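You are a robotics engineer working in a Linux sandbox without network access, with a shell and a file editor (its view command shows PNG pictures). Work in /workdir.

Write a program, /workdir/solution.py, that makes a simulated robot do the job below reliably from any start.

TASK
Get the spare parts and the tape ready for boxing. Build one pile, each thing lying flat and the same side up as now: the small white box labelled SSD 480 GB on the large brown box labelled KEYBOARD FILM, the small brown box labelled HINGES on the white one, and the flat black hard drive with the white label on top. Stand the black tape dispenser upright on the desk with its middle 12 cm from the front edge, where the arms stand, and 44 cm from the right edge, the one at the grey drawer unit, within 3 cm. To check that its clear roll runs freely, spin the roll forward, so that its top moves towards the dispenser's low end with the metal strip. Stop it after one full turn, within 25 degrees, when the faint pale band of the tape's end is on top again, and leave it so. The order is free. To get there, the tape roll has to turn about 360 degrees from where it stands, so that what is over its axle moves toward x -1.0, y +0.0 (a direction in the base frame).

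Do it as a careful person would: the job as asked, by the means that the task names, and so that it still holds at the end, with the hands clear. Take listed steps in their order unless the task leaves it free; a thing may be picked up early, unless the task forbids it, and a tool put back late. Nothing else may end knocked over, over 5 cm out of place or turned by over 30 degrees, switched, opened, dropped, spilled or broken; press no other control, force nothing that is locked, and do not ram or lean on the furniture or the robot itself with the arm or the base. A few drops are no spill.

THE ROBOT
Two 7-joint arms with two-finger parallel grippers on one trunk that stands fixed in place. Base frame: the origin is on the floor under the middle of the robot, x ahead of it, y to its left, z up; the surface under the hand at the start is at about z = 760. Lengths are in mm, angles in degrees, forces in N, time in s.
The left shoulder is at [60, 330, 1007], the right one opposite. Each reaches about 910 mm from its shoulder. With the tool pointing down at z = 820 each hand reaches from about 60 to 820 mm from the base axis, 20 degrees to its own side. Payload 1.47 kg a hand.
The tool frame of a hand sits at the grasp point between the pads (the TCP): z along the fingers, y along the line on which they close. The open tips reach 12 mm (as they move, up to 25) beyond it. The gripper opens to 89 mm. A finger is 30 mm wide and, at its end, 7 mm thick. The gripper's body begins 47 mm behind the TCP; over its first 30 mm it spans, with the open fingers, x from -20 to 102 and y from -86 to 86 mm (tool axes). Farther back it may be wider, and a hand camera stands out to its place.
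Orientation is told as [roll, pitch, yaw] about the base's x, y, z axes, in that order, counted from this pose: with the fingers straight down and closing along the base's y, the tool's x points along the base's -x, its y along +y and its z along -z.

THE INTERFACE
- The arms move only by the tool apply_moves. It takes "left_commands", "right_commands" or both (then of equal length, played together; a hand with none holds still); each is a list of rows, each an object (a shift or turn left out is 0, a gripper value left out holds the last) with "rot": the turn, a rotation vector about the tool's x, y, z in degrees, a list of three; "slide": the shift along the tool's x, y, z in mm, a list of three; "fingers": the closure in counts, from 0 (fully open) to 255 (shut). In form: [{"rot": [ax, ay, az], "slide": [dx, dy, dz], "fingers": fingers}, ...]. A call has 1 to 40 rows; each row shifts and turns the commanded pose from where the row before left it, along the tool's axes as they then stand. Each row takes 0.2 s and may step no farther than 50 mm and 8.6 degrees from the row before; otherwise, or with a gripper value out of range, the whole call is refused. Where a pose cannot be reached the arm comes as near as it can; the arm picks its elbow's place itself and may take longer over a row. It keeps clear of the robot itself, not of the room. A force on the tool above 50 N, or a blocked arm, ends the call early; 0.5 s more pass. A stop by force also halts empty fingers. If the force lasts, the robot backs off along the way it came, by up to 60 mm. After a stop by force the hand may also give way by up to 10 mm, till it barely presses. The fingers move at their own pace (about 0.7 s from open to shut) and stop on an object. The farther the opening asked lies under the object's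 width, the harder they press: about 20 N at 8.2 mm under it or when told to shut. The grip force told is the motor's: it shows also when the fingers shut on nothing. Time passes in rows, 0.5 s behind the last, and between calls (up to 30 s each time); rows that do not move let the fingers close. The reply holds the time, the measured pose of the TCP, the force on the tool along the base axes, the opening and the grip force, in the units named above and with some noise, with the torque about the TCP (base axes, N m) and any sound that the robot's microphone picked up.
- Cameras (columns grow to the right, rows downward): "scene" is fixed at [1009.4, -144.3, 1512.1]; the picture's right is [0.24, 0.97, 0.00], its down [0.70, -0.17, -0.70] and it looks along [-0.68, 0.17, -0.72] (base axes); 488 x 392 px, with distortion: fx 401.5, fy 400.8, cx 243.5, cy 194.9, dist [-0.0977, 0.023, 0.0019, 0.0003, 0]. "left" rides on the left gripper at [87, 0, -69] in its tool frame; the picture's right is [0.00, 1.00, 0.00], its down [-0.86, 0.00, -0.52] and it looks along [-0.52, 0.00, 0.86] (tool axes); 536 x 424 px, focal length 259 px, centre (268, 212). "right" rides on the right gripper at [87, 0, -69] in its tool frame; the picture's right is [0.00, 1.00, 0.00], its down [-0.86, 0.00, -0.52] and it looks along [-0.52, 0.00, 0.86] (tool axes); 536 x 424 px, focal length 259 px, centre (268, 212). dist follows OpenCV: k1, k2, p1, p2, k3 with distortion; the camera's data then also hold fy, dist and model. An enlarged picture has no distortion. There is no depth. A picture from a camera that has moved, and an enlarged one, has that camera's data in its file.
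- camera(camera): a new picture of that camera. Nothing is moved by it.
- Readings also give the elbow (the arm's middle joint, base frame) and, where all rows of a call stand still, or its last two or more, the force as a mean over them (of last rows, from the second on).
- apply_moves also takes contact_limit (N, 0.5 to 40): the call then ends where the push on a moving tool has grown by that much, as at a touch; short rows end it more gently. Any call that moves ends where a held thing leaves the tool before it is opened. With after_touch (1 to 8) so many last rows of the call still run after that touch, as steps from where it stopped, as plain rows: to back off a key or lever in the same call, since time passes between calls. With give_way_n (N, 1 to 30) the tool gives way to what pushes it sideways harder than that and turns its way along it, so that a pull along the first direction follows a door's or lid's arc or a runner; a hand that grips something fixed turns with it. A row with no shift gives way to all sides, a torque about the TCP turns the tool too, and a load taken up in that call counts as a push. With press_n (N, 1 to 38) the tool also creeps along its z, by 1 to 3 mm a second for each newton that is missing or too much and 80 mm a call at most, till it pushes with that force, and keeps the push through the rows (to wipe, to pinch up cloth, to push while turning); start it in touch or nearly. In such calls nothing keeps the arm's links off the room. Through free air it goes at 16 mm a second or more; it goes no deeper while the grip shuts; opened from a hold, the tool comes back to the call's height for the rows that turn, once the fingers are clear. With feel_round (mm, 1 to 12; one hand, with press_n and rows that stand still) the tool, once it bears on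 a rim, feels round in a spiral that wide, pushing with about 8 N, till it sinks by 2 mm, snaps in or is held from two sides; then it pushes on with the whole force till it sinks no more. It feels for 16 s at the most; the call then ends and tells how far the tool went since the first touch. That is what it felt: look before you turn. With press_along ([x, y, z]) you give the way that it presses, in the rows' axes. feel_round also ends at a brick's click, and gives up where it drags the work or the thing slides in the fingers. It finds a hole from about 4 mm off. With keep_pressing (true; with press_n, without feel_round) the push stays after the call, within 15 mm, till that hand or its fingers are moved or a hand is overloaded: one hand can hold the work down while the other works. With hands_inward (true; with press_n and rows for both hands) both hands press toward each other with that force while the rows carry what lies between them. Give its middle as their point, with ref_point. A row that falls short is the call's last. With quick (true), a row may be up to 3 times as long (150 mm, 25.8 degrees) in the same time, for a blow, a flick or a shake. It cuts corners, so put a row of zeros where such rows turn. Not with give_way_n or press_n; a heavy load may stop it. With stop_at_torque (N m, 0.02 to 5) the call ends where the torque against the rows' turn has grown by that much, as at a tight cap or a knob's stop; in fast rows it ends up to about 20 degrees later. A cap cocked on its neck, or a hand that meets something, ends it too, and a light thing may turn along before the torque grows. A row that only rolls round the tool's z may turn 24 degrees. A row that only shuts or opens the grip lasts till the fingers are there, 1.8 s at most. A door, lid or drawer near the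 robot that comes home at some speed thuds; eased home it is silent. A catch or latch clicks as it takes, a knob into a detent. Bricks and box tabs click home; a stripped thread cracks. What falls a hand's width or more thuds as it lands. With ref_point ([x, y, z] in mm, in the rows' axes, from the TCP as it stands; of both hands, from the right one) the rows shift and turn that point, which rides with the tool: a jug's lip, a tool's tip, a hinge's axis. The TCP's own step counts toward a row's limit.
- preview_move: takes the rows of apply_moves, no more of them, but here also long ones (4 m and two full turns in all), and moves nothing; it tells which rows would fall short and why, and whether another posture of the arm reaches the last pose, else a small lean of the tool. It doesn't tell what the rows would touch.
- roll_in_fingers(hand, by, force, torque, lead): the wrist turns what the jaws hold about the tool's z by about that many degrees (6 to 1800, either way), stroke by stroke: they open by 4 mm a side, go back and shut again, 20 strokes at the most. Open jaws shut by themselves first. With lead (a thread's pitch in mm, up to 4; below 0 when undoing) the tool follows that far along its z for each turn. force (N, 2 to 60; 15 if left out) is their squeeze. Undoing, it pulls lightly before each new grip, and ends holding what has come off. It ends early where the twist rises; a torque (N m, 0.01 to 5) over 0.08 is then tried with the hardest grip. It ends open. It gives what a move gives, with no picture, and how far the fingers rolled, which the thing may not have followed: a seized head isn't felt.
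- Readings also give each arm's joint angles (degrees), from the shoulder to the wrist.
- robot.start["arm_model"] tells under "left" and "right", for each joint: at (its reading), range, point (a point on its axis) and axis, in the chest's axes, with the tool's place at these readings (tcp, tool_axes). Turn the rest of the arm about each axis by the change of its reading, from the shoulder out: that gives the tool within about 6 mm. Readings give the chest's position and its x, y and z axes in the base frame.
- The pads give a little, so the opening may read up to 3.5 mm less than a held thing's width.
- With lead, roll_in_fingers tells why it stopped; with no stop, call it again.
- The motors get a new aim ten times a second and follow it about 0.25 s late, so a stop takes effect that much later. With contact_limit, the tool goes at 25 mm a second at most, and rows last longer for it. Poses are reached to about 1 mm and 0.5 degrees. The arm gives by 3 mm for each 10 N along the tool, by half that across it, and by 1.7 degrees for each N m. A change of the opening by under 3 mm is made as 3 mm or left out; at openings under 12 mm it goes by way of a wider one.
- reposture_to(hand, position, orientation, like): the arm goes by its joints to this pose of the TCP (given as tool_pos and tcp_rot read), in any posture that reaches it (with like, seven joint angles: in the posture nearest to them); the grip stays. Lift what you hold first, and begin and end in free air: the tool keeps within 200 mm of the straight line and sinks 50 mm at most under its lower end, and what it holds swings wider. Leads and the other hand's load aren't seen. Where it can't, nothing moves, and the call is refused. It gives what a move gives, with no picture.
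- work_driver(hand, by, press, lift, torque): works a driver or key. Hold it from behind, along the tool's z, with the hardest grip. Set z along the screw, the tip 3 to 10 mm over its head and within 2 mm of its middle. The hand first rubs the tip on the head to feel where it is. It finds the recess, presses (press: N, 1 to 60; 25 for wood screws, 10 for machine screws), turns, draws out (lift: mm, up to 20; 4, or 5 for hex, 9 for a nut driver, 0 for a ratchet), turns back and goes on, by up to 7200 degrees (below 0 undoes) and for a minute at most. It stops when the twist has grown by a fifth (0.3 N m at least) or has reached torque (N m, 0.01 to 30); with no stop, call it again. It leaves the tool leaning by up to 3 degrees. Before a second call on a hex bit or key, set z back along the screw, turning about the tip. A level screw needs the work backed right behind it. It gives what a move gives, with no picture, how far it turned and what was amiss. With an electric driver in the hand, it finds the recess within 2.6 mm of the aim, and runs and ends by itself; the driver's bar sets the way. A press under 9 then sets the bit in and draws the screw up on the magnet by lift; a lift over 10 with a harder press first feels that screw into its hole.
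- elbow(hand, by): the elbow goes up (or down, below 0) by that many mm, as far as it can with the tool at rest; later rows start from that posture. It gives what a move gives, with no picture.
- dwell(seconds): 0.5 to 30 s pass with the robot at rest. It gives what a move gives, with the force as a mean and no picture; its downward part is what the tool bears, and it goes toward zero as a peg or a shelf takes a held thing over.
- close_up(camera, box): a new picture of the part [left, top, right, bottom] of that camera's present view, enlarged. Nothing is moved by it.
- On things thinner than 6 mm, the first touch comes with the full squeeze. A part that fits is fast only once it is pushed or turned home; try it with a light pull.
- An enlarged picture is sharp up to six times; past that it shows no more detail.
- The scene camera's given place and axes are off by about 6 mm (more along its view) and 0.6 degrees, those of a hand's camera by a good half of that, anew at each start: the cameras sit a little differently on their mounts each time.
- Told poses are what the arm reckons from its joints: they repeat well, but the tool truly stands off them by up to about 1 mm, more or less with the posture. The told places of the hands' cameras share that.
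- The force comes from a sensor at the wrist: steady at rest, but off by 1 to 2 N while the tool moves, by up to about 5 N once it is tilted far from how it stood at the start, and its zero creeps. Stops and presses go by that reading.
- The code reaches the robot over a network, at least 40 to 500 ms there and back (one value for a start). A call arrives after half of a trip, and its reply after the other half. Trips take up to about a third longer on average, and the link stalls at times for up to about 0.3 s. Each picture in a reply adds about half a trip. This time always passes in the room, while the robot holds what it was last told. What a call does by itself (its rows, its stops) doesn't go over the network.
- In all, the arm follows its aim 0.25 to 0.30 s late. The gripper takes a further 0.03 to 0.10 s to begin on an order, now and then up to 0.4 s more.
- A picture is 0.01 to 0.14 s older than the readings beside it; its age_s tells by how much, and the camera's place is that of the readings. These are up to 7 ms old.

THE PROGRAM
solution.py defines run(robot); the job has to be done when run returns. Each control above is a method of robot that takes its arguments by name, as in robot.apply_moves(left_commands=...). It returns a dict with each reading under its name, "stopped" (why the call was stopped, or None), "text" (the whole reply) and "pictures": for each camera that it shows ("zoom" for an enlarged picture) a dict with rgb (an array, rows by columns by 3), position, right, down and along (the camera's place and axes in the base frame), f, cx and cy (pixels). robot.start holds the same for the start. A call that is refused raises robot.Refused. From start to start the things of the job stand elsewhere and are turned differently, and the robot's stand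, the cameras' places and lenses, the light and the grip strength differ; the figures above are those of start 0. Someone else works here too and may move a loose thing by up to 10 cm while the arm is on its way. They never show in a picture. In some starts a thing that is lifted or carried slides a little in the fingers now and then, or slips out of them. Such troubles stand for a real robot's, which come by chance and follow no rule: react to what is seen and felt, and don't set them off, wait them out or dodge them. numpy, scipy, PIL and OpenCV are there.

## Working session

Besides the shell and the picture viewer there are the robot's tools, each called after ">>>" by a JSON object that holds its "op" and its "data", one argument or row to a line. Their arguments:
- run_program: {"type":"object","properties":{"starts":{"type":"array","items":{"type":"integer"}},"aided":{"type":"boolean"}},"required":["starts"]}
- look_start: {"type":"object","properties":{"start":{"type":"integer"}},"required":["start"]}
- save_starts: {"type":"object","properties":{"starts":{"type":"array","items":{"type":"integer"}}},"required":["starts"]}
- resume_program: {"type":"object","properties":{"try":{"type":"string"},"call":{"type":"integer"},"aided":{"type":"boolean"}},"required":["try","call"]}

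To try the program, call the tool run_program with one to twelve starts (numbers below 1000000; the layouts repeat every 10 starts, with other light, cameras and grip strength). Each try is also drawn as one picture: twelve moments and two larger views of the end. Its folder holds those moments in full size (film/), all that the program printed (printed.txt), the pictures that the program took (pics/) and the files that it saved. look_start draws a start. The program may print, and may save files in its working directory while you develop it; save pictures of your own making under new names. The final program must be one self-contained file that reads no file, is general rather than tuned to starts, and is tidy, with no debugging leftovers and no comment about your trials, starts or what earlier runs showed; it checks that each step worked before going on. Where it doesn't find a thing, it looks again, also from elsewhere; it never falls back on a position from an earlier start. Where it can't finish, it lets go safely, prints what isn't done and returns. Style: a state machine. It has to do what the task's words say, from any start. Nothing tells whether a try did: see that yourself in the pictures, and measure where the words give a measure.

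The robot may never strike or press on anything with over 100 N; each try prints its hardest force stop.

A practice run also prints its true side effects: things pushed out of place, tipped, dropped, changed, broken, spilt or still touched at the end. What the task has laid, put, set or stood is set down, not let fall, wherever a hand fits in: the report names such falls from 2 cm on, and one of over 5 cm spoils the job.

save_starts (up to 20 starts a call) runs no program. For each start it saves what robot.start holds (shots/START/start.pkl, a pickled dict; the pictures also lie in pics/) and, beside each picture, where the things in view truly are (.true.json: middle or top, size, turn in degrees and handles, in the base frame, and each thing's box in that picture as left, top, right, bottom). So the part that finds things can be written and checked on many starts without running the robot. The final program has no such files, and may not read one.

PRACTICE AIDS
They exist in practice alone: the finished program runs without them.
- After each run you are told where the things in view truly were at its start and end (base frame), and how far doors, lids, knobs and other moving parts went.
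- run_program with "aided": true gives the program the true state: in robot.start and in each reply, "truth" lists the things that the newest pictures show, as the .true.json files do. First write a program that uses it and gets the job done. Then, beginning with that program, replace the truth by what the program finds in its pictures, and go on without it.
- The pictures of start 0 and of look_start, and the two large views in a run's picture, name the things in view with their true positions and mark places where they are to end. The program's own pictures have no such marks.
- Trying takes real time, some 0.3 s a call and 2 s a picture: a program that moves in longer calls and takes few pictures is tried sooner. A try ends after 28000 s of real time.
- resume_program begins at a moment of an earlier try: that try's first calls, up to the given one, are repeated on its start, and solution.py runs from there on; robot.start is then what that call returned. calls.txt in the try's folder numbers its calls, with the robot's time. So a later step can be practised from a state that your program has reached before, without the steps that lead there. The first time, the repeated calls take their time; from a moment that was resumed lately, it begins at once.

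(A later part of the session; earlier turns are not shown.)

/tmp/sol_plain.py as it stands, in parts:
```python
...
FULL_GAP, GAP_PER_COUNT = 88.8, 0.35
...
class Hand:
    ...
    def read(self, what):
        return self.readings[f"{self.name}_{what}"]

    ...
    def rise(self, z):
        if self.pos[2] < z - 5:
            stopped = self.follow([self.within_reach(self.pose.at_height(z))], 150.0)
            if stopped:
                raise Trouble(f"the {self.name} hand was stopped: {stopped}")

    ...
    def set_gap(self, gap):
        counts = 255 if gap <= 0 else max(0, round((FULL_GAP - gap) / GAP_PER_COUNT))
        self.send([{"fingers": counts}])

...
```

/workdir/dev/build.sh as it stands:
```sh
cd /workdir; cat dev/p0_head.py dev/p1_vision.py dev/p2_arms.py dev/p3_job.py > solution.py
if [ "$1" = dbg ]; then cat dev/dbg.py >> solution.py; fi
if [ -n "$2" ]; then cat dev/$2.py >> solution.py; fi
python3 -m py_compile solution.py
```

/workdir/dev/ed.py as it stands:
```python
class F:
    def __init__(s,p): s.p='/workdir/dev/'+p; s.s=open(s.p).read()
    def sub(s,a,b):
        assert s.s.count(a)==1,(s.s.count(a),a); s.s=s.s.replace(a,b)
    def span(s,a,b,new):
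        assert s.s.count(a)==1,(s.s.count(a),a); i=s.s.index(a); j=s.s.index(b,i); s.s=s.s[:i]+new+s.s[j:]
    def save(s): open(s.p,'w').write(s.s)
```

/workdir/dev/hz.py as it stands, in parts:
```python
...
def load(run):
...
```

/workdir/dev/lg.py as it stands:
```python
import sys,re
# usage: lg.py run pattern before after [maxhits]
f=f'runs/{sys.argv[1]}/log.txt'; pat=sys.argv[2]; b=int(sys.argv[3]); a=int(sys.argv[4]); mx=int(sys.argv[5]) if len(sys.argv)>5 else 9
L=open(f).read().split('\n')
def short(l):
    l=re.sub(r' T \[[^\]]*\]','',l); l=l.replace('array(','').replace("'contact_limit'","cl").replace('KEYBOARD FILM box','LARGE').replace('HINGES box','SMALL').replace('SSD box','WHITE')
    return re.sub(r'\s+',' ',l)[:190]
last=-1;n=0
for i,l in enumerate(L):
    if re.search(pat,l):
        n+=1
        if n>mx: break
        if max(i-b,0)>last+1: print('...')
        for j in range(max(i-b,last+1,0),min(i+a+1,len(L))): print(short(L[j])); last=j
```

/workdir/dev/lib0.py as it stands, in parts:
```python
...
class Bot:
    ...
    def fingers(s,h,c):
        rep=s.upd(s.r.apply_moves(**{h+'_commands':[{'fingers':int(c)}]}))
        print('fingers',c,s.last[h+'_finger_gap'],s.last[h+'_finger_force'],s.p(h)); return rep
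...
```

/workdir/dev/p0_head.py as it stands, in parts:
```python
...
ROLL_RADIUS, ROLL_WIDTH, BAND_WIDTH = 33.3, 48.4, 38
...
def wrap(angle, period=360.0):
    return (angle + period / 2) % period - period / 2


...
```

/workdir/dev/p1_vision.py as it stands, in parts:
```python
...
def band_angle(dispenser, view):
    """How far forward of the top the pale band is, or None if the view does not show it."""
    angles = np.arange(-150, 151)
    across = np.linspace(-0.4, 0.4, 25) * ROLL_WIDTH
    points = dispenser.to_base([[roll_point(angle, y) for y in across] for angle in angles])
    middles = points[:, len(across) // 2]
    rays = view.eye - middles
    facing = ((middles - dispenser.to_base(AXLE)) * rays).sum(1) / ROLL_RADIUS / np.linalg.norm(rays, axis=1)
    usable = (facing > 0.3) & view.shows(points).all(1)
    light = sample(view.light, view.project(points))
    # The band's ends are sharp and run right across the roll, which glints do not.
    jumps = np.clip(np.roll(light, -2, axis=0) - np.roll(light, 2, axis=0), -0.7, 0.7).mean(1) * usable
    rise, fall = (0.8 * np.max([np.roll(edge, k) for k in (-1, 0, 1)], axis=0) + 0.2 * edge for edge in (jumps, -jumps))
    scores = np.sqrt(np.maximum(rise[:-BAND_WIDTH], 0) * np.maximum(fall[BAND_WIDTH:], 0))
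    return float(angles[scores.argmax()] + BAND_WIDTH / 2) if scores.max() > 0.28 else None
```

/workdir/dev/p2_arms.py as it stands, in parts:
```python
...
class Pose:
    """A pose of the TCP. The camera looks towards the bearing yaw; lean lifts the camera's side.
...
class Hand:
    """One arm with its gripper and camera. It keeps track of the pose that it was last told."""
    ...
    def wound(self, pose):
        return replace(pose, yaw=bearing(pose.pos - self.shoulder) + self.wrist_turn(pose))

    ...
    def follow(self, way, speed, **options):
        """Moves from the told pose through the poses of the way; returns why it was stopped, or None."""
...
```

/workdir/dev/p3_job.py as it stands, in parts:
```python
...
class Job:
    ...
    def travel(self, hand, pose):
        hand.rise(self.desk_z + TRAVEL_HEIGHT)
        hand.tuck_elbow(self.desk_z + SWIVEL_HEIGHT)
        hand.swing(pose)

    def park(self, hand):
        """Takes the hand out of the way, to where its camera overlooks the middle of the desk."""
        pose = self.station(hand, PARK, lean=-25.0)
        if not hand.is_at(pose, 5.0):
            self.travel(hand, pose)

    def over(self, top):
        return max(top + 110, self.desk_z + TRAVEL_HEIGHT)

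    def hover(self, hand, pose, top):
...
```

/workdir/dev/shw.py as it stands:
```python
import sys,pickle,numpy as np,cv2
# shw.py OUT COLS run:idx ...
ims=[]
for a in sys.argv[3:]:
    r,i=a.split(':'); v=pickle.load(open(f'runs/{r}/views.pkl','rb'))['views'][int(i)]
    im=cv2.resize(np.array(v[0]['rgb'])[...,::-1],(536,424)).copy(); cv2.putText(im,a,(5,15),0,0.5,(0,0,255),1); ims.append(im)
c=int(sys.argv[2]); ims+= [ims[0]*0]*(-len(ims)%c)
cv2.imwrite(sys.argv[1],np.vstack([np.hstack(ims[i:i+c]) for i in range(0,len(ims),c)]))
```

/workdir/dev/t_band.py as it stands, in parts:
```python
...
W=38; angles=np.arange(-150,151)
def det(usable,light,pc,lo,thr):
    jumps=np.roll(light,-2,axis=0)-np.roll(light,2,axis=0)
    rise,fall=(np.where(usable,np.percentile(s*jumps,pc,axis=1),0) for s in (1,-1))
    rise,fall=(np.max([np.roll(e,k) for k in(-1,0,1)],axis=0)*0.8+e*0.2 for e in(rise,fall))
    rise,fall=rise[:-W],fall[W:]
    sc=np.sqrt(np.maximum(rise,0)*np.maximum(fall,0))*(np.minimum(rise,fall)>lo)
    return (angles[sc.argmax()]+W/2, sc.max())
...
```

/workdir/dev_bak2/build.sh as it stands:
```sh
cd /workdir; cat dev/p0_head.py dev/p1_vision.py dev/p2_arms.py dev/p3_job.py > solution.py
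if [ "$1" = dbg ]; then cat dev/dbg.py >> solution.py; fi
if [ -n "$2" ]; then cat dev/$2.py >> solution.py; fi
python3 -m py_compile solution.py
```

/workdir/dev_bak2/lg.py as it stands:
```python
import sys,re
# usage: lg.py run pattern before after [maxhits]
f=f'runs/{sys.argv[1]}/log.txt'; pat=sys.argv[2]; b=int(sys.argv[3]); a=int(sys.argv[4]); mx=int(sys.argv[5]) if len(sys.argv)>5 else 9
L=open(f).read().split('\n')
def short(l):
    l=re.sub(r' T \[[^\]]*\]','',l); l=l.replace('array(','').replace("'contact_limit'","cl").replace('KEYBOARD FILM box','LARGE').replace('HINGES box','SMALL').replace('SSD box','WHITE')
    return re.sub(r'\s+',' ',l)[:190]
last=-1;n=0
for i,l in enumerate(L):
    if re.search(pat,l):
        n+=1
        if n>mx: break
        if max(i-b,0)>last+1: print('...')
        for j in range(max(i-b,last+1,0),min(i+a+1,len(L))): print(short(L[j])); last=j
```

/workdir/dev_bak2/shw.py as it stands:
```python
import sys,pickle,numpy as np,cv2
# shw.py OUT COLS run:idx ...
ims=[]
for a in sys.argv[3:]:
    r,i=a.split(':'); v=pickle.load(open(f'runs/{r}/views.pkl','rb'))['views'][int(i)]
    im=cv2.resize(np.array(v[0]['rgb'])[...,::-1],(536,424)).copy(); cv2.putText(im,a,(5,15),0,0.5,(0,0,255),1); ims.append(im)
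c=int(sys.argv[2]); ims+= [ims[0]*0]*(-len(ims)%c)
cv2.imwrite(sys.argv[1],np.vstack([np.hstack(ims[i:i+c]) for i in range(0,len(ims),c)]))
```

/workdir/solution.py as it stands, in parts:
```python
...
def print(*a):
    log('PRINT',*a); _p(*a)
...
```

```bash
cd /workdir && python3 dev/lg.py 016_start76 "TRUE moved KEYBOARD" 22 22 3 | cut -c1-250
```

```text
...
 mv r 16 t 58.0 [492.4, -441.9, 933.9] [-0.1, 0.1, 179.9] F [0.3, 0.0, -0.4] gap 88.8 0.1 q [ 9 -2 -23 125 -1 57 -14] 
 mv r 5 t 60.4 [492.8, -443.2, 808.2] [-0.1, 0.1, 179.9] F [-0.1, -0.1, 0.0] gap 88.8 0.0 q [ 11 12 -25 133 9 37 -21] 
 mv r 21 {cl: 3.0} t 64.6 [493.2, -443.5, 772.4] [0.0, 0.1, 179.8] F [-0.1, 0.3, 0.4] gap 88.8 0.5 q [ 9 17 -23 133 13 31 -24] stopped in row 17 (right hand): the force on the tool changed b
 desk Desk(corner=[ 403.7, -792.7, 760.4]), yaw=0.2202749032610427) [([-1.9, 1. , -6.1]), [-0.9, -0.9, -0.5])), ([0.8, 0.9, 2. ]), [ 0.4, -3.7, -1.2]))]
STATE choose t 64.6
 move WHITE [623.7 234.8 760.4] -52 -> [600.7 29.8 805.4] 36 left 180 0.0 3.0 0 room 26.0 cpu 0.0
STATE approach t 64.6
 mv r 8 t 68.7 [492.6, -442.2, 935.4] [-0.1, 0.2, 179.9] F [0.4, -0.2, -0.1] gap 88.8 0.1 q [ 11 -3 -26 125 -1 57 -14] 
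 mv r 16 t 72.8 [400.3, -518.9, 1080.3] [0.0, -24.6, 73.1] F [0.1, 0.1, -0.7] gap 88.8 0.0 q [ -5 -13 -34 112 16 88 68] 
 repost left 75.0 [-33 -11 -9 111 21 90 64] None
 mv l 23 t 80.8 [622.5, 233.8, 936.5] [-0.1, 0.1, 127.4] F [-0.1, -0.1, -0.2] gap 88.8 0.0 q [ -6 22 19 95 -8 64 -38] 
 mv l 1 0 t 82.0 [623.2, 234.4, 936.1] [-0.1, 0.1, 127.5] F [-0.1, -0.1, -0.1] gap 88.8 0.0 q [ -6 22 19 95 -8 64 -38] 
 locate WHITE [624.2 234.8 760.4] -53 err [-1.8 -0.2 0.4] 0.2 share 1.00 shift 0 views 1 # 11 cpu 0.0
 mv l 7 t 84.7 [623.8, 234.6, 809.7] [0.0, -0.1, 127.0] F [0.1, -0.3, -0.2] gap 88.8 0.1 q [ -5 31 17 103 -12 48 -36] 
 locate WHITE [624.2 233.8 760.4] -52 err [-1.8 -1.2 0.4] 0.6 share 1.00 shift 1 views 1 # 12 cpu 0.0
 mv l 1 t 86.3 [623.9, 234.0, 810.1] [0.0, 0.0, 127.5] F [-0.1, 0.0, -0.3] gap 88.8 0.1 q [ -5 31 17 103 -12 48 -35] 
STATE grasp t 86.3
 mv l 8 {cl: 4.0} t 89.0 [624.3, 234.3, 778.7] [0.0, -0.1, 127.5] F [0.1, -0.1, -0.2] gap 88.8 0.0 q [ -4 35 16 103 -13 44 -34] 
 mv l 1 59 t 90.2 [624.2, 234.2, 779.2] [0.0, 0.0, 127.5] F [-0.1, 0.1, 1.3] gap 78.3 26.9 q [ -4 35 16 103 -13 44 -34] 
 TRUE moved WHITE ([625., 234., 771.]), -52.0, 0) -> ([625., 234., 840.]), -52.0, 0)
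 mv l 8 t 92.9 [624.3, 234.1, 848.7] [0.0, 0.0, 127.5] F [-0.1, -0.3, -0.9] gap 78.3 26.9 q [ -5 28 17 101 -10 53 -36] 
 TRUE moved WHITE ([625., 234., 840.]), -52.0, 0) -> ([610., 138., 771.]), -20.0, 0)
 TRUE moved LARGE ([601., 30., 782.]), 35.0, 0) -> ([565., -15., 782.]), 32.0, 0)
 mv l 8 t 95.4 [613.6, 140.1, 848.6] [0.1, 0.3, 168.7] F [-0.1, -0.1, -0.3] gap 87.5 0.0 q [ 9 29 12 98 -7 53 12] 
 mv l 3 t 96.9 [613.5, 140.2, 848.6] [0.1, 0.3, 168.6] F [0.1, 0.0, -0.1] gap 87.5 0.1 q [ 9 29 12 98 -7 53 12] 
FAULT WHITE edge LARGE d 17 true ([610., 138., 771.]), -20.0, 0)
 mv l 1 59 t 98.3 [613.5, 140.2, 848.6] [0.1, 0.3, 168.6] F [-0.2, 0.0, -0.3] gap 68.9 0.0 q [ 9 29 12 98 -7 53 12] 
PRINT CARRY: injected slip
STATE recover t 98.3
 mv l 1 0 t 99.6 [613.5, 140.2, 848.6] [0.1, 0.3, 168.6] F [-0.1, -0.3, 0.0] gap 88.8 0.1 q [ 9 29 12 98 -7 53 12] 
 mv l 6 t 101.8 [612.7, 139.8, 965.6] [0.1, 0.3, 168.6] F [0.1, -0.2, -0.2] gap 88.8 0.0 q [ 9 23 12 88 -5 70 11] 
 mv l 1 0 t 102.9 [612.7, 139.8, 965.6] [0.1, 0.3, 168.6] F [0.0, -0.2, -0.1] gap 88.8 0.0 q [ 9 23 12 88 -5 70 11] 
STATE check_place t 102.9
 mv l 1 t 104.2 [612.9, 139.5, 935.1] [0.0, -0.3, 168.6] F [0.3, -0.3, -0.2] gap 88.3 0.1 q [ 9 24 12 91 -5 66 11] 
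 mv l 9 t 107.3 [679.0, 191.7, 934.7] [0.0, -15.1, -146.4] F [0.0, -0.3, -0.1] gap 88.3 0.0 q [ 6 49 6 49 6 93 43] 
 locate LARGE [563.7 -15.2 760.4] 33 err [-1.3 -0.2 0.9] 0.6 share 0.94 shift 58 views 2 # 14 cpu 0.4
 locate SMALL [463.6 219.5 760.4] 40 err [-1.4 -0.5 0.4] -1.1 share 1.00 shift 0 views 2 # 14 cpu 0.0
 locate WHITE [608.4 138.2 760.4] -20 err [-1.6 0.2 0.4] -0.2 share 1.00 shift 5 views 2 # 14 cpu 0.0
STATE choose t 107.3
 move WHITE [608.4 138.2 760.4] -20 -> [563.7 -15.2 805.4] 33 right 180 -30.0 3.0 8 room 14.7 cpu 0.0
STATE approach t 107.3
 mv l 13 t 112.0 [399.9, 519.9, 1080.7] [0.4, -24.9, -73.2] F [-0.4, -0.6, -0.2] gap 88.8 0.0 q [-23 -11 -18 111 19 90 65] 
 mv r 18 t 116.7 [571.5, 142.6, 935.6] [0.2, 8.0, 159.9] F [-0.1, 0.3, -0.3] gap 88.8 0.1 q [ 42 49 7 51 -13 77 69] 
 mv r 1 0 t 117.8 [571.6, 142.3, 936.0] [0.1, 8.0, 159.8] F [0.1, 0.2, -0.2] gap 88.8 0.0 q [ 42 49 7 51 -13 77 69] 
 locate LARGE [566.2 -15.7 760.4] 33 err [ 1.2 -0.7 0.9] 0.6 share 1.00 shift 3 views 1 # 15 cpu 0.0
```

```bash
cd /workdir && for s in 75 76; do grep -E "SEEK|seek_band|FAULT|drag " -A0 runs/016_start$s/log.txt | cut -c1-150;  grep -E "band|turned" runs/016_start$s/log.txt | tr '\n' ';' | cut -c1-900; echo; done
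```

```text
FAULT SSD box edge KEYBOARD FILM box d 27 true (array([624., 145., 796.]), 157.0, 26)
--
FAULT HINGES box edge KEYBOARD FILM box d 45 true (array([571.,  64., 780.]), -154.0, 0)
--
FAULT hard drive edge KEYBOARD FILM box d -26 true (array([614., -72., 795.]), 264.0, 33)
--
   SEEK -60 -4.0 true 357.7
--
   SEEK -40 -4.0 true 357.7
--
   SEEK -20 -2.0 true 357.7
--
   SEEK 30 -2.0 true 357.7
--
   SEEK 50 None true 357.7
--
STATE seek_band t 616.3
   band None;   turned 0.0 true 5.0;   band None;   turned 41.8 true 46.8;   band None;   turned 84.1 true 89.3;   band None;   turned 125.4 true 131.0;   band None;   turned 166.6 true 172.2;   band None;   turned 207.3 true 212.7;   band None;   turned 249.1 true 254.4;   band None;   turned 291.1 true 297.0;   band None;   turned 331.2 true 337.2;   band 8.0;   turned 368.0 true 365.8;   band -3.0;   turned 357.0 true 357.7;STATE seek_band t 616.3;   band -4.0;   turned 356.0 true 357.7;

FAULT SSD box edge KEYBOARD FILM box d 17 true (array([610., 138., 771.]), -20.0, 0)
--
FAULT HINGES box edge KEYBOARD FILM box d 34 true (array([521.,  89., 780.]), 39.0, 0)
--
   drag HINGES box [-18.8  23.4   0. ] left 158.68885615587374 cpu 0.3
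--
FAULT hard drive edge KEYBOARD FILM box d -4 true (array([ 524., -166.,  764.]), 161.0, 0)
--
   SEEK -60 0.0 true 362.0
--
   SEEK -40 2.0 true 362.0
--
   SEEK -20 2.0 true 362.0
--
   SEEK 30 1.0 true 362.0
--
   SEEK 50 None true 362.0
--
STATE seek_band t 634.3
   band -2.0;   turned -2.0 true -0.0;   band None;   turned 40.3 true 41.6;   band None;   turned 81.1 true 83.1;   band None;   turned 123.9 true 124.6;   band None;   turned 165.4 true 166.1;   band None;   turned 207.7 true 207.6;   band None;   turned 249.5 true 249.3;   band None;   turned 291.9 true 290.9;   band -31.0;   turned 329.0 true 331.2;   band 1.0;   turned 361.0 true 362.0;STATE seek_band t 634.3;   band 2.0;   turned 362.0 true 362.0;
```

```bash
cd /workdir && grep -n "TRUE moved KEYBOARD" runs/016_start76/log.txt; python3 dev/lg.py 016_start76 "no longer" 10 14 1 | cut -c1-220; ls runs/016_start76/film; sed -n 48,62p runs/016_start76/calls.txt | cut -c1-200
```

```text
47:      TRUE moved KEYBOARD FILM box (array([601.,  30., 782.]), 35.0, 0) -> (array([565., -15., 782.]), 32.0, 0)
...
STATE grasp t 352.6
 mv r 15 {cl: 2.5} t 356.4 [544.1, -172.6, 775.1] [0.0, -0.1, -18.9] F [-0.1, 0.2, 0.5] gap 82.1 1.1 q [ -12 28 30 119 -23 39 -127] stopped in row 15 (right hand): the force on the tool chan
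 mv r 2 t 357.7 [544.2, -172.8, 779.1] [0.0, -0.2, -18.9] F [0.3, 0.6, -0.2] gap 82.1 0.0 q [ -12 28 31 119 -22 39 -128] 
 mv r 1 88 t 358.9 [544.3, -172.8, 779.2] [0.0, -0.2, -18.9] F [0.5, 0.5, 0.2] gap 69.9 28.0 q [ -12 28 31 119 -22 39 -128] 
STATE carry t 358.9
 TRUE moved hard drive ([ 524., -166., 764.]), 161.0, 0) -> ([ 524., -167., 854.]), 161.0, 0)
 mv r 10 t 361.8 [543.4, -173.2, 869.2] [0.0, 0.2, -18.4] F [0.4, 0.2, -1.0] gap 69.9 27.5 q [ -16 17 36 116 -13 51 -134] 
 TRUE moved hard drive ([ 524., -167., 854.]), 161.0, 0) -> ([563., -17., 897.]), 33.0, 0)
 mv r 19 t 366.5 [545.8, -27.8, 911.6] [0.0, 0.0, -147.2] F [0.5, 0.5, -1.4] gap 69.9 27.9 q [ 14 24 22 97 -10 61 5] 
 locate LARGE None views 2 # 54 cpu 1.6
PRINT CARRY: the LARGE is no longer where it was
STATE recover t 366.5
 TRUE moved hard drive ([563., -17., 896.]), 33.0, 0) -> ([ 525., -166., 840.]), 161.0, 1)
 mv r 20 t 374.6 [544.8, -172.5, 854.6] [0.1, 0.3, -18.7] F [0.4, 0.5, -0.7] gap 69.9 28.4 q [ -14 18 34 117 -13 49 -134] 
 TRUE moved hard drive ([ 525., -166., 840.]), 161.0, 1) -> ([ 525., -166., 764.]), 161.0, 0)
 mv r 40 {cl: 3.0} t 382.2 [544.6, -172.6, 779.5] [0.1, 0.2, -18.7] F [0.6, 0.4, -0.2] gap 69.9 27.9 q [ -12 28 31 118 -22 40 -128] stopped in row 34 (right hand): the force on the tool chan
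 mv r 1 19 t 383.5 [544.6, -172.6, 779.5] [0.1, 0.2, -18.7] F [0.1, 0.5, 0.0] gap 82.4 0.0 q [ -12 28 31 118 -22 40 -128] 
 mv r 2 t 384.8 [543.4, -172.5, 803.0] [0.1, 0.2, -18.7] F [0.3, 0.6, -0.1] gap 82.4 0.0 q [ -14 25 33 118 -20 42 -130] 
 mv r 1 0 t 386.3 [543.8, -172.8, 802.5] [0.1, 0.2, -18.3] F [0.3, 0.5, 0.0] gap 88.8 0.0 q [ -14 25 33 118 -20 42 -130] 
 mv r 8 t 388.9 [543.8, -171.9, 965.6] [0.1, 0.2, -18.3] F [0.5, 0.2, -0.1] gap 88.8 0.1 q [ -18 10 39 108 -6 65 -139] 
 mv r 1 0 t 389.9 [543.8, -171.9, 965.2] [0.1, 0.2, -18.3] F [0.3, 0.4, 0.0] gap 88.8 0.0 q [ -18 10 39 108 -6 65 -139] 
STATE check_place t 389.9
 mv r 1 t 391.2 [524.8, -166.5, 934.9] [0.0, -0.2, -18.7] F [0.1, 0.6, -0.1] gap 88.8 0.2 q [ -18 8 39 115 -6 59 -138] 
 mv r 9 t 394.4 [484.8, -85.5, 935.5] [-0.2, -15.3, -63.7] F [0.2, 0.3, -0.2] gap 88.8 0.1 q [ -2 10 41 113 -24 65 -67] 
 locate hard drive [ 527.4 -167.3 760.4] -18 err [ 2.4 -1.3 0.4] 1.3 share 0.93 shift 3 views 2 # 56 cpu 0.0
00_0s.png
01_30s.png
02_73s.png
03_98s.png
04_125s.png
05_157s.png
06_210s.png
07_264s.png
08_328s.png
09_409s.png
10_537s.png
11_646s.png
48 107.3 s apply_moves
49 107.7 s camera
50 112.0 s apply_moves
51 116.7 s apply_moves
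52 117.8 s apply_moves
53 118.1 s camera
54 120.7 s apply_moves
55 121.1 s camera
56 122.4 s apply_moves
57 124.9 s apply_moves
58 126.2 s apply_moves
59 128.7 s apply_moves
60 131.6 s apply_moves
61 132.0 s camera
62 132.5 s camera
```

```bash
cd /workdir && for d in runs/0*_start*; do if [ -f $d/log.txt ]; then n=$(grep -c "TRUE moved KEYBOARD" $d/log.txt); if [ $n -gt 0 ]; then echo "$d $(grep 'TRUE moved KEYBOARD' $d/log.txt | sed 's/.*box//; s/array//g' | tr -d ' ' | tr '\n' ' ')"; fi; fi; done | cut -c1-260
```

```text
runs/007_start0 (([443.,-1.,782.]),-170.0,0)->(([441.,33.,782.]),-177.0,0) 
runs/016_start76 (([601.,30.,782.]),35.0,0)->(([565.,-15.,782.]),32.0,0) 
```

```bash
cd /workdir && grep -n -E " (90.2|92.9|95.4|96.9) s" runs/016_start76/calls.txt; cat dev/p0_head.py dev/p1_vision.py dev/p2_arms.py > solution.py && cat >> solution.py <<'E'

def run(robot):
    rd = dict(robot.start)
    h = Hand.__new__(Hand); h.robot, h.name, h.readings, h.side = robot, "left", rd, 1
    h.shoulder = np.array([60., 330, 1007]); h.told_pos, h.told_axes = h.pos, h.axes
    def tr():
        return [(t['centre'], t['yaw']) for t in robot.camera(camera='scene')['truth'] if t['name'] == 'spares box']
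    print(h.pos, tr())
    h.follow([h.wound(Pose(np.array([613.6, 140.1, 848.6]), 168.7))], 120.0)
    print(h.pos, h.gap, tr())
    robot.dwell(seconds=3)
    print(h.pos, h.gap, tr())
E
python3 -m py_compile solution.py && echo ok
```

```text
38:38 90.2 s apply_moves
39:39 92.9 s apply_moves
40:40 95.4 s apply_moves
41:41 96.9 s apply_moves
ok
```

>>> {"op": "resume_program", "data": {
  "try": "016_start76",
  "call": 39,
  "aided": true
}}

```text
start 76: the program ran to its end; ended at 101 s after 5 calls; force stops 0; side effects: spares is still touched; picture: runs/017_start76/film.png
truly, at the start (base frame, mm): tape roll middle [669.0, -275.0, 828.0], turned to -0.0 degrees (shut 0.0, open 360.0); spares box middle [626.0, 235.0, 771.0], turned -53.0 degrees; spares box middle [601.0, 30.0, 782.0], turned 35.0 degrees; spares box middle [465.0, 220.0, 780.0], turned 41.0 degrees; hard drive middle [468.0, -224.0, 764.0], turned 57.0 degrees; tape dispenser middle [657.0, -275.0, 810.0], turned -90.0 degrees; bare desk edge top [525.0, -90.0, 760.0], turned -90.0 degrees; old toothbrush middle [810.0, -243.0, 773.0], turned 37.0 degrees; touchpad bracket middle [798.0, -48.0, 762.0], turned -94.0 degrees; keyboard ribbon middle [868.0, -185.0, 772.0], its own corners [[818.0, -172.0, 765.0], [818.0, -196.0, 769.0], [918.0, -199.0, 770.0], [920.0, -175.0, 770.0]], 100% lying open; laptop fan middle [749.0, -498.0, 772.0], turned to -0.0 degrees (shut 0.0, open 360.0); red precision screwdriver middle [891.0, -321.0, 769.0], turned 86.0 degrees; woven work mat middle [923.0, -200.0, 761.0], turned -92.0 degrees; laptop top case middle [933.0, -171.0, 768.0], turned -93.0 degrees
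truly, at the end (base frame, mm): tape roll middle [669.0, -275.0, 828.0], turned to -0.0 degrees (shut 0.0, open 360.0); spares box middle [615.0, 140.0, 840.0], turned -11.0 degrees; spares box middle [601.0, 30.0, 782.0], turned 35.0 degrees; spares box middle [465.0, 220.0, 780.0], turned 41.0 degrees; hard drive middle [468.0, -224.0, 764.0], turned 57.0 degrees; tape dispenser middle [657.0, -275.0, 810.0], turned -90.0 degrees; bare desk edge top [525.0, -90.0, 760.0], turned -90.0 degrees; screw tray middle [863.0, 160.0, 776.0], turned -109.0 degrees; touchpad bracket middle [798.0, -48.0, 762.0], turned -94.0 degrees; vibration motor middle [886.0, 114.0, 767.0], turned -177.0 degrees; yellow warning plate middle [900.0, 142.0, 765.0], turned -132.0 degrees; steel fixing tab middle [899.0, 100.0, 765.0], turned -30.0 degrees; coin cell middle [891.0, 222.0, 766.0], turned -90.0 degrees; buzzer disc middle [904.0, 116.0, 765.0], turned -91.0 degrees; cartridge fuse middle [876.0, 356.0, 763.0], turned -101.0 degrees; pink pry tool middle [969.0, 95.0, 774.0], turned -90.0 degrees
truly, parts that move: tape roll turns from 0 (shut) to 360 (open) degrees: -0 at the start, -0 to -0 on the way, -0 at the end; laptop fan turns from 0 (shut) to 360 (open) degrees: -0 at the start, -0 to -0 on the way, -0 at the end; top tower drawer slides from 0 (shut) to 95 (open) mm: 0 at the start, 0 to 0 on the way, 0 at the end; laptop lid turns from 0 (shut) to 130 (open) degrees: 108.5 at the start, 108.5 to 108.5 on the way, 108.5 at the end
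[624.3 234.3 848.6] [([625.0, 234.0, 840.0], -52.0), ([601.0, 30.0, 782.0], 35.0), ([465.0, 220.0, 780.0], 41.0)]
[613.8 139.8 848.8] 78.3 [([615.0, 140.0, 840.0], -11.0), ([601.0, 30.0, 782.0], 35.0), ([465.0, 220.0, 780.0], 41.0)]
[613.8 139.8 848.8] 78.3 [([615.0, 140.0, 840.0], -11.0), ([601.0, 30.0, 782.0], 35.0), ([465.0, 220.0, 780.0], 41.0)]
```

```bash
cd /workdir && python3 - <<'E'
import pickle,subprocess
b=pickle.load(open('runs/016_start75/views.pkl','rb'))['bands']
args=['016_start76:52','016_start76:54',f'016_start75:{b[0][2]}',f'016_start75:{b[8][2]}']
subprocess.run(['python3','dev/shw.py','/tmp/b.png','2']+args)
E
grep -E "locate KEYBOARD|stays" runs/016_start76/log.txt | cut -c1-140; grep "locate tape" runs/016_start75/log.txt | cut -c1-140 | tail -14
```

```text
   locate KEYBOARD FILM box [600.7  29.8 758.3] 36 err [-0.3 -0.2 -1.2] 0.8 share 0.99 views 8 # 9 cpu 0.9
   locate KEYBOARD FILM box [563.7 -15.2 760.4] 33 err [-1.3 -0.2  0.9] 0.6 share 0.94 shift 58 views 2 # 14 cpu 0.4
   locate KEYBOARD FILM box [566.2 -15.7 760.4] 33 err [ 1.2 -0.7  0.9] 0.6 share 1.00 shift 3 views 1 # 15 cpu 0.0
   locate KEYBOARD FILM box [563.4 -19.7 760.4] 33 err [-1.6 -4.7  0.9] 0.6 share 0.92 shift 5 views 2 # 19 cpu 0.0
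   stays KEYBOARD FILM box [566.2 -15.7 760.4] 33 err [ 1.2 -0.7  0.9] 0.6 share 0.92 of 160 # 19
   locate KEYBOARD FILM box [562.7 -18.  760.4] 33 err [-2.3 -3.   0.9] 0.7 share 0.72 shift 4 views 2 # 22 cpu 1.9
   stays KEYBOARD FILM box [566.2 -15.7 760.4] 33 err [ 1.2 -0.7  0.9] 0.6 share 0.72 of 197 # 22
   locate KEYBOARD FILM box [566.2 -15.2 760.4] 32 err [ 1.2 -0.2  0.9] 0.4 share 0.94 shift 0 views 2 # 24 cpu 0.0
   locate KEYBOARD FILM box [564.2 -14.7 760.4] 32 err [-0.8  0.3  0.9] 0.4 share 0.94 shift 2 views 2 # 28 cpu 0.0
   locate KEYBOARD FILM box [564.1 -14.3 760.4] 32 err [-0.9  0.7  0.9] 0.4 share 0.99 shift 0 views 2 # 35 cpu 0.0
   locate KEYBOARD FILM box [567.2 -15.2 760.4] 33 err [ 2.2 -0.2  0.9] 0.6 share 1.00 shift 3 views 1 # 36 cpu 0.0
   locate KEYBOARD FILM box [566.4 -15.  760.4] 32 err [ 1.4 -0.   0.9] 0.3 share 0.82 shift 1 views 2 # 40 cpu 1.7
   stays SSD box [565.7 -16.2 805.4] 33 err [ 2.7 -0.2  0.4] -0.4 share 1.00 of 44 # 40
   locate KEYBOARD FILM box [563.2 -17.7 760.4] 33 err [-1.8 -2.7  0.9] 0.6 share 0.50 shift 5 views 2 # 43 cpu 1.7
   stays SSD box [565.7 -16.2 805.4] 33 err [ 2.7 -0.2  0.4] -0.4 share 1.00 of 44 # 43
   locate KEYBOARD FILM box [566.2 -15.2 760.4] 32 err [ 1.2 -0.2  0.9] 0.4 share 0.90 shift 1 views 2 # 45 cpu 0.0
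   locate KEYBOARD FILM box [566.2 -15.2 760.4] 32 err [ 1.2 -0.2  0.9] 0.4 share 0.97 shift 0 views 2 # 49 cpu 0.0
   locate KEYBOARD FILM box None  views 2 # 54 cpu 1.6
   locate KEYBOARD FILM box [564.7 -15.2 760.4] 33 err [-0.3 -0.2  0.9] 0.6 share 0.97 shift 2 views 8 # 64 cpu 0.1
   locate KEYBOARD FILM box [563.7 -13.7 760.4] 32 err [-1.3  1.3  0.9] -0.1 share 0.73 shift 2 views 2 # 69 cpu 2.3
   stays HINGES box [561.2 -16.5 827.4] 33 err [0.2 0.5 0.4] 0.9 share 0.73 of 109 # 69
   locate KEYBOARD FILM box [564.1 -13.3 760.4] 32 err [-0.9  1.7  0.9] -0.1 share 0.82 shift 2 views 2 # 72 cpu 2.3
   stays HINGES box [561.2 -16.5 827.4] 33 err [0.2 0.5 0.4] 0.9 share 0.71 of 54 # 72
   locate KEYBOARD FILM box [563.2 -13.7 760.4] 32 err [-1.8  1.3  0.9] 0.4 share 0.94 shift 2 views 2 # 74 cpu 0.0
   stays KEYBOARD FILM box [563.2 -13.7 760.4] 32 err [-1.8  1.3  0.9] 0.4 share 0.61 of 237 # 110
   stays hard drive [562.1 -14.3 867.4] 212 err [-0.9  2.7  0.4] 0.5 share 0.46 of 104 # 110
   stays tape dispenser [ 521.4 -352.5  760.4] 0 err [ 2.4 -0.5  0.9] 0.2 share 0.77 of 249 # 112
   stays tape dispenser [ 521.4 -352.5  760.4] 0 err [ 2.4 -0.5  0.9] 0.2 share 0.77 of 249 # 112
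   locate tape dispenser [ 726.6 -236.6  760.2] -5 err [0.6 1.4 0.7] 0.1 share 1.00 shift 1 views 1 # 65 cpu 0.0
   locate tape dispenser [ 726.6 -236.6  760.2] -5 err [0.6 1.4 0.7] 0.1 share 1.00 shift 0 views 1 # 66 cpu 0.0
   locate tape dispenser [ 572.5 -296.   760.2] -0 err [0.5 1.  0.7] -0.4 share 0.98 shift 1 views 2 # 68 cpu 0.1
   locate tape dispenser [ 572.5 -296.   760.2] -0 err [0.5 1.  0.7] -0.4 share 1.00 shift 0 views 1 # 69 cpu 0.0
   locate tape dispenser [ 572.5 -296.   760.2] -0 err [0.5 1.  0.7] -0.4 share 1.00 shift 0 views 1 # 71 cpu 0.0
   locate tape dispenser [ 572.5 -296.   760.2] -0 err [0.5 1.  0.7] -0.4 share 1.00 shift 0 views 1 # 73 cpu 0.0
   locate tape dispenser [ 572.5 -296.   760.2] -0 err [0.5 1.  0.7] -0.4 share 1.00 shift 0 views 1 # 75 cpu 0.0
   locate tape dispenser [ 572.5 -296.   760.2] -0 err [0.5 1.  0.7] -0.4 share 1.00 shift 0 views 1 # 77 cpu 0.0
   locate tape dispenser [ 572.5 -296.   760.2] -0 err [0.5 1.  0.7] -0.4 share 1.00 shift 0 views 1 # 79 cpu 0.0
   locate tape dispenser [ 573.  -296.   760.2] 0 err [1.  1.  0.7] 0.1 share 1.00 shift 0 views 1 # 81 cpu 0.0
   locate tape dispenser [ 573.  -296.   760.2] 0 err [1.  1.  0.7] 0.1 share 1.00 shift 0 views 1 # 83 cpu 0.0
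   locate tape dispenser [ 573.  -296.   760.2] -0 err [1.  1.  0.7] -0.4 share 1.00 shift 0 views 1 # 85 cpu 0.0
   locate tape dispenser [ 573.  -296.   760.2] -0 err [1.  1.  0.7] -0.4 share 1.00 shift 0 views 1 # 87 cpu 0.0
   locate tape dispenser [ 573.  -296.   760.2] -0 err [1.  1.  0.7] -0.4 share 1.00 shift 0 views 1 # 89 cpu 0.0
```

View /tmp/b.png

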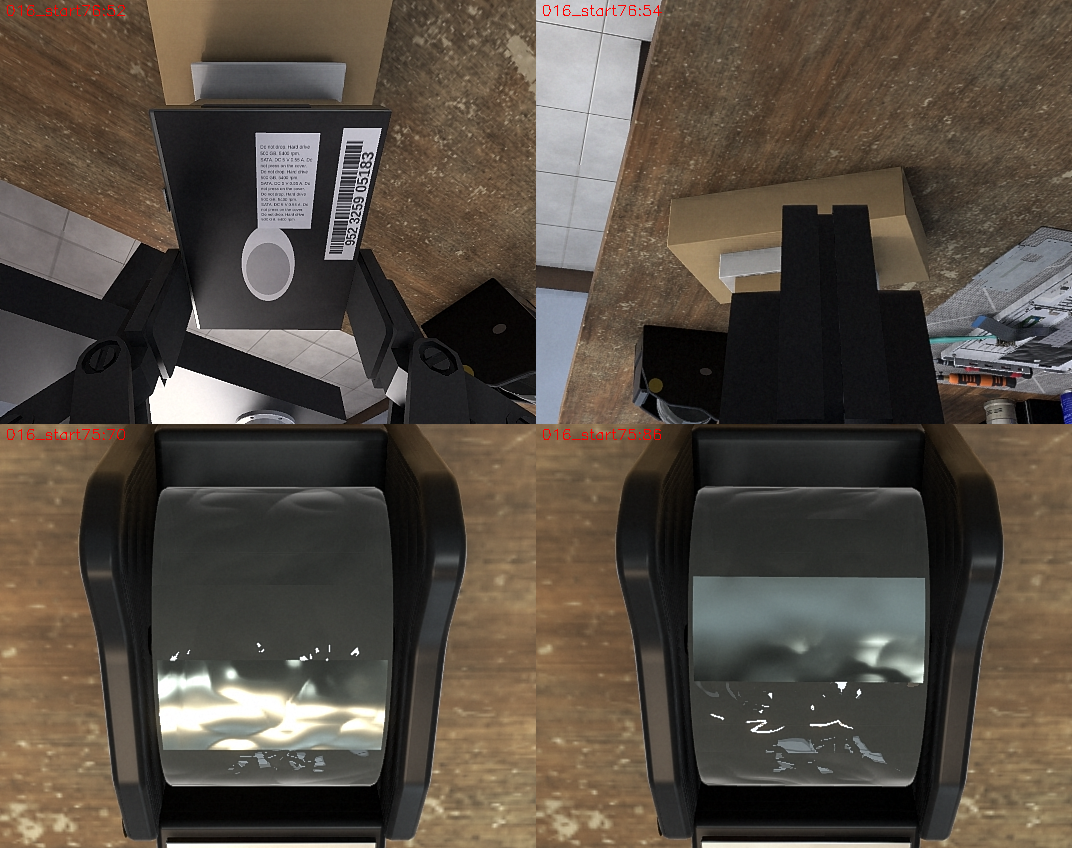

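```bash
cd /workdir && rm /tmp/bands.pkl && python3 - <<'E'
s=open('dev/t_band.py').read()
s=s[:s.index('def det(')]+'''
def mx(e): return np.max([np.roll(e,k) for k in(-1,0,1)],axis=0)*0.8+e*0.2
def d_signed(usable,light,cap):
    j=np.clip(np.roll(light,-2,axis=0)-np.roll(light,2,axis=0),-cap,cap).mean(1)*usable
    sc=np.sqrt(np.maximum(mx(j)[:-W],0)*np.maximum(mx(-j)[W:],0))
    return sc
def d_abs(usable,light,cap):
    j=mx(np.minimum(np.abs(np.roll(light,-2,axis=0)-np.roll(light,2,axis=0)),cap).mean(1)*usable)
    prof=light.mean(1); c=np.cumsum(prof); inside=(c[W:]-c[:-W])/W
    pale=inside-np.median(prof[usable])
    return np.sqrt(j[:-W]*j[W:])*(pale>0.15)
def d_abs2(usable,light,cap):
    j=mx(np.minimum(np.abs(np.roll(light,-2,axis=0)-np.roll(light,2,axis=0)),cap).mean(1)*usable)
    prof=light.mean(1); c=np.cumsum(prof); inside=(c[W:]-c[:-W])/W
    pale=inside-np.median(prof[usable])
    return np.cbrt(j[:-W]*j[W:]*np.clip(pale,0,cap))
def d_sum(usable,light,cap):
    j=np.clip(np.roll(light,-2,axis=0)-np.roll(light,2,axis=0),-cap,cap).mean(1)*usable
    return (mx(j)[:-W]+mx(-j)[W:])/2*(usable[:-W]&usable[W:])
def d_sum2(usable,light,cap):
    j=np.clip(np.roll(light,-2,axis=0)-np.roll(light,2,axis=0),-cap,cap).mean(1)*usable
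    prof=light.mean(1); c=np.cumsum(prof); inside=(c[W:]-c[:-W])/W
    pale=inside-np.median(prof[usable])
    return np.sqrt(np.maximum(mx(j)[:-W]+mx(-j)[W:],0)/2*np.clip(pale,0,cap))*(usable[:-W]&usable[W:])
for f in d_signed,d_abs,d_abs2,d_sum,d_sum2:
  for cap in (0.4,0.7,1.2):
    good=[];bad=[];n=0;err=[];far=[]
    for d,true,u,l in data:
        sc=f(u,l,cap); a,s=angles[sc.argmax()]+W/2,sc.max(); t=S.wrap(true); vis=-45<t<12
        ok=abs(S.wrap(a-t))<7 and s>0
        if ok and vis: good.append(s); err.append(a-t)
        elif ok: far.append(s)
        elif s>0: bad.append(s)
        n+=vis
    bad=np.sort(bad)[::-1]
    print(f.__name__,cap,'vis',n,'found',len(good),'low',np.sort(good)[:6].round(2),'med %.2f'%np.median(good),'false',bad[:4].round(2),'err %.1f %.1f'%(np.mean(err),np.std(err)),'far',len(far),(np.array(far)>(bad[0] if len(bad) else 0)).sum())
'''
open('dev/t_band.py','w').write(s)
E
python3 dev/t_band.py
```

```text
588
d_signed 0.4 vis 180 found 178 low [0.09 0.1  0.13 0.14 0.16 0.16] med 0.35 false [0.2  0.19 0.18 0.17] err -1.6 1.1 far 0 0
d_signed 0.7 vis 180 found 178 low [0.14 0.19 0.2  0.21 0.21 0.25] med 0.50 false [0.24 0.24 0.23 0.21] err -1.6 1.0 far 0 0
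d_signed 1.2 vis 180 found 178 low [0.16 0.22 0.24 0.27 0.28 0.32] med 0.59 false [0.28 0.25 0.25 0.24] err -1.5 1.0 far 0 0
d_abs 0.4 vis 180 found 180 low [0.24 0.26 0.27 0.27 0.28 0.28] med 0.35 false [0.25 0.24 0.24 0.23] err -1.6 1.0 far 0 0
d_abs 0.7 vis 180 found 180 low [0.34 0.36 0.37 0.38 0.39 0.39] med 0.50 false [0.37 0.36 0.35 0.35] err -1.4 1.0 far 0 0
d_abs 1.2 vis 180 found 180 low [0.41 0.42 0.42 0.42 0.42 0.42] med 0.60 false [0.49 0.49 0.48 0.47] err -1.3 0.9 far 0 0
d_abs2 0.4 vis 180 found 180 low [0.26 0.27 0.28 0.28 0.29 0.29] med 0.36 false [0.29 0.29 0.27 0.26] err -1.5 0.9 far 0 0
d_abs2 0.7 vis 180 found 180 low [0.33 0.33 0.34 0.36 0.36 0.37] med 0.53 false [0.41 0.4  0.38 0.36] err -1.4 0.9 far 0 0
d_abs2 1.2 vis 180 found 180 low [0.34 0.36 0.37 0.38 0.39 0.4 ] med 0.64 false [0.49 0.49 0.43 0.41] err -1.2 0.9 far 0 0
d_sum 0.4 vis 180 found 180 low [0.18 0.19 0.21 0.21 0.21 0.21] med 0.35 false [0.2  0.19 0.19 0.18] err -1.7 1.0 far 7 0
d_sum 0.7 vis 180 found 180 low [0.32 0.33 0.33 0.33 0.34 0.34] med 0.52 false [0.25 0.24 0.23 0.22] err -1.6 0.9 far 6 1
d_sum 1.2 vis 180 found 180 low [0.39 0.39 0.41 0.41 0.41 0.42] med 0.64 false [0.29 0.27 0.26 0.25] err -1.5 0.9 far 5 0
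d_sum2 0.4 vis 180 found 180 low [0.2  0.22 0.23 0.25 0.26 0.28] med 0.37 false [0.28 0.28 0.27 0.27] err -1.7 0.9 far 0 0
d_sum2 0.7 vis 180 found 180 low [0.27 0.3  0.31 0.31 0.34 0.35] med 0.57 false [0.41 0.4  0.39 0.39] err -1.6 0.8 far 0 0
d_sum2 1.2 vis 180 found 180 low [0.31 0.32 0.35 0.35 0.36 0.36] med 0.69 false [0.49 0.46 0.45 0.44] err -1.4 0.9 far 0 0
```

```bash
cd /workdir && python3 - <<'E'
import sys; sys.path.insert(0,'dev')
from ed import F
f=F('p1_vision.py')
f.sub("-0.7, 0.7).mean(1) * usable","-1.2, 1.2).mean(1) * usable")
f.sub("    scores = np.sqrt(np.maximum(rise[:-BAND_WIDTH], 0) * np.maximum(fall[BAND_WIDTH:], 0))\n","    scores = ((rise * usable)[:-BAND_WIDTH] + (fall * usable)[BAND_WIDTH:]) / 2\n    scores *= usable[:-BAND_WIDTH] & usable[BAND_WIDTH:]\n".replace("((rise * usable)[:-BAND_WIDTH] + (fall * usable)[BAND_WIDTH:]) / 2\n    scores *= usable[:-BAND_WIDTH] & usable[BAND_WIDTH:]","(rise[:-BAND_WIDTH] + fall[BAND_WIDTH:]) / 2 * (usable[:-BAND_WIDTH] & usable[BAND_WIDTH:])"))
f.sub("scores.max() > 0.28","scores.max() > 0.34")
f.save()
f=F('p3_job.py')
f.sub('''            self.travel(hand, pose)

    def over(self''','''            self.travel(hand, pose)
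        if hand.gap < 10:
            hand.set_gap(FULL_GAP)

    def over(self''')
f.sub("to where its camera overlooks the middle of the desk.","to where its camera overlooks the desk between the open fingers.")
f.save()
E
tail -8 dev/p1_vision.py; sh dev/build.sh dbg fault && echo OK; awk 'length>120{print FILENAME": "FNR": "length}' dev/p*.py
```

```text
    usable = (facing > 0.3) & view.shows(points).all(1)
    light = sample(view.light, view.project(points))
    # The band's ends are sharp and run right across the roll, which glints do not.
    jumps = np.clip(np.roll(light, -2, axis=0) - np.roll(light, 2, axis=0), -1.2, 1.2).mean(1) * usable
    rise, fall = (0.8 * np.max([np.roll(edge, k) for k in (-1, 0, 1)], axis=0) + 0.2 * edge for edge in (jumps, -jumps))
    scores = (rise[:-BAND_WIDTH] + fall[BAND_WIDTH:]) / 2 * (usable[:-BAND_WIDTH] & usable[BAND_WIDTH:])
    return float(angles[scores.argmax()] + BAND_WIDTH / 2) if scores.max() > 0.34 else None

OK
```

```bash
cd /workdir && cat dev/fault.py > dev/fault_drag.py && cat >> dev/fault_drag.py <<'E'
_pm=plan_move
def plan_move(thing,*a): return _pm(thing,*a) if thing.flat else None
E
sh dev/build.sh dbg fault_drag && echo OK; grep -h FAULT runs/013_start*/log.txt | cut -c1-120 | grep -v ", 0)$"; grep -l -E "FAULT.*, [1-9][0-9]\)$" runs/01[123]_start*/log.txt
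```

```text
OK
FAULT SSD box edge KEYBOARD FILM box d 6 true (array([437., 100., 793.]), -170.0, 37)
FAULT SSD box edge KEYBOARD FILM box d 15 true (array([572.,  74., 792.]), -165.0, 36)
FAULT SSD box edge KEYBOARD FILM box d 20 true (array([550., 143., 798.]), 62.0, 23)
FAULT SSD box edge KEYBOARD FILM box d 1 true (array([571.,  69., 816.]), -73.0, 4)
FAULT HINGES box edge KEYBOARD FILM box d 37 true (array([575., 120., 803.]), 132.0, 25)
FAULT hard drive edge KEYBOARD FILM box d -24 true (array([ 524., -163.,  789.]), 263.0, 31)
FAULT SSD box edge KEYBOARD FILM box d -3 true (array([639., 123., 803.]), 157.0, 34)
FAULT HINGES box edge KEYBOARD FILM box d 29 true (array([585.,  56., 804.]), -159.0, 27)
FAULT hard drive edge KEYBOARD FILM box d -7 true (array([628., -85., 793.]), 200.0, 30)
FAULT HINGES box edge KEYBOARD FILM box d 31 true (array([434., 123., 804.]), 25.0, 26)
FAULT SSD box edge KEYBOARD FILM box d 16 true (array([581., 195., 796.]), 87.0, 25)
FAULT SSD box edge KEYBOARD FILM box d 16 true (array([652., 187., 796.]), 93.0, 26)
FAULT HINGES box edge KEYBOARD FILM box d 17 true (array([598., 180., 806.]), 54.0, 29)
FAULT hard drive edge KEYBOARD FILM box d -11 true (array([483.,  74., 764.]), 94.0, 180)
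runs/011_start51/log.txt
runs/011_start52/log.txt
runs/011_start55/log.txt
runs/011_start56/log.txt
runs/011_start58/log.txt
runs/011_start59/log.txt
runs/012_start60/log.txt
runs/012_start61/log.txt
runs/012_start62/log.txt
runs/012_start63/log.txt
runs/012_start64/log.txt
runs/012_start65/log.txt
runs/012_start66/log.txt
runs/012_start67/log.txt
runs/013_start70/log.txt
runs/013_start71/log.txt
runs/013_start72/log.txt
runs/013_start74/log.txt
runs/013_start75/log.txt
runs/013_start77/log.txt
runs/013_start78/log.txt
runs/013_start79/log.txt
```

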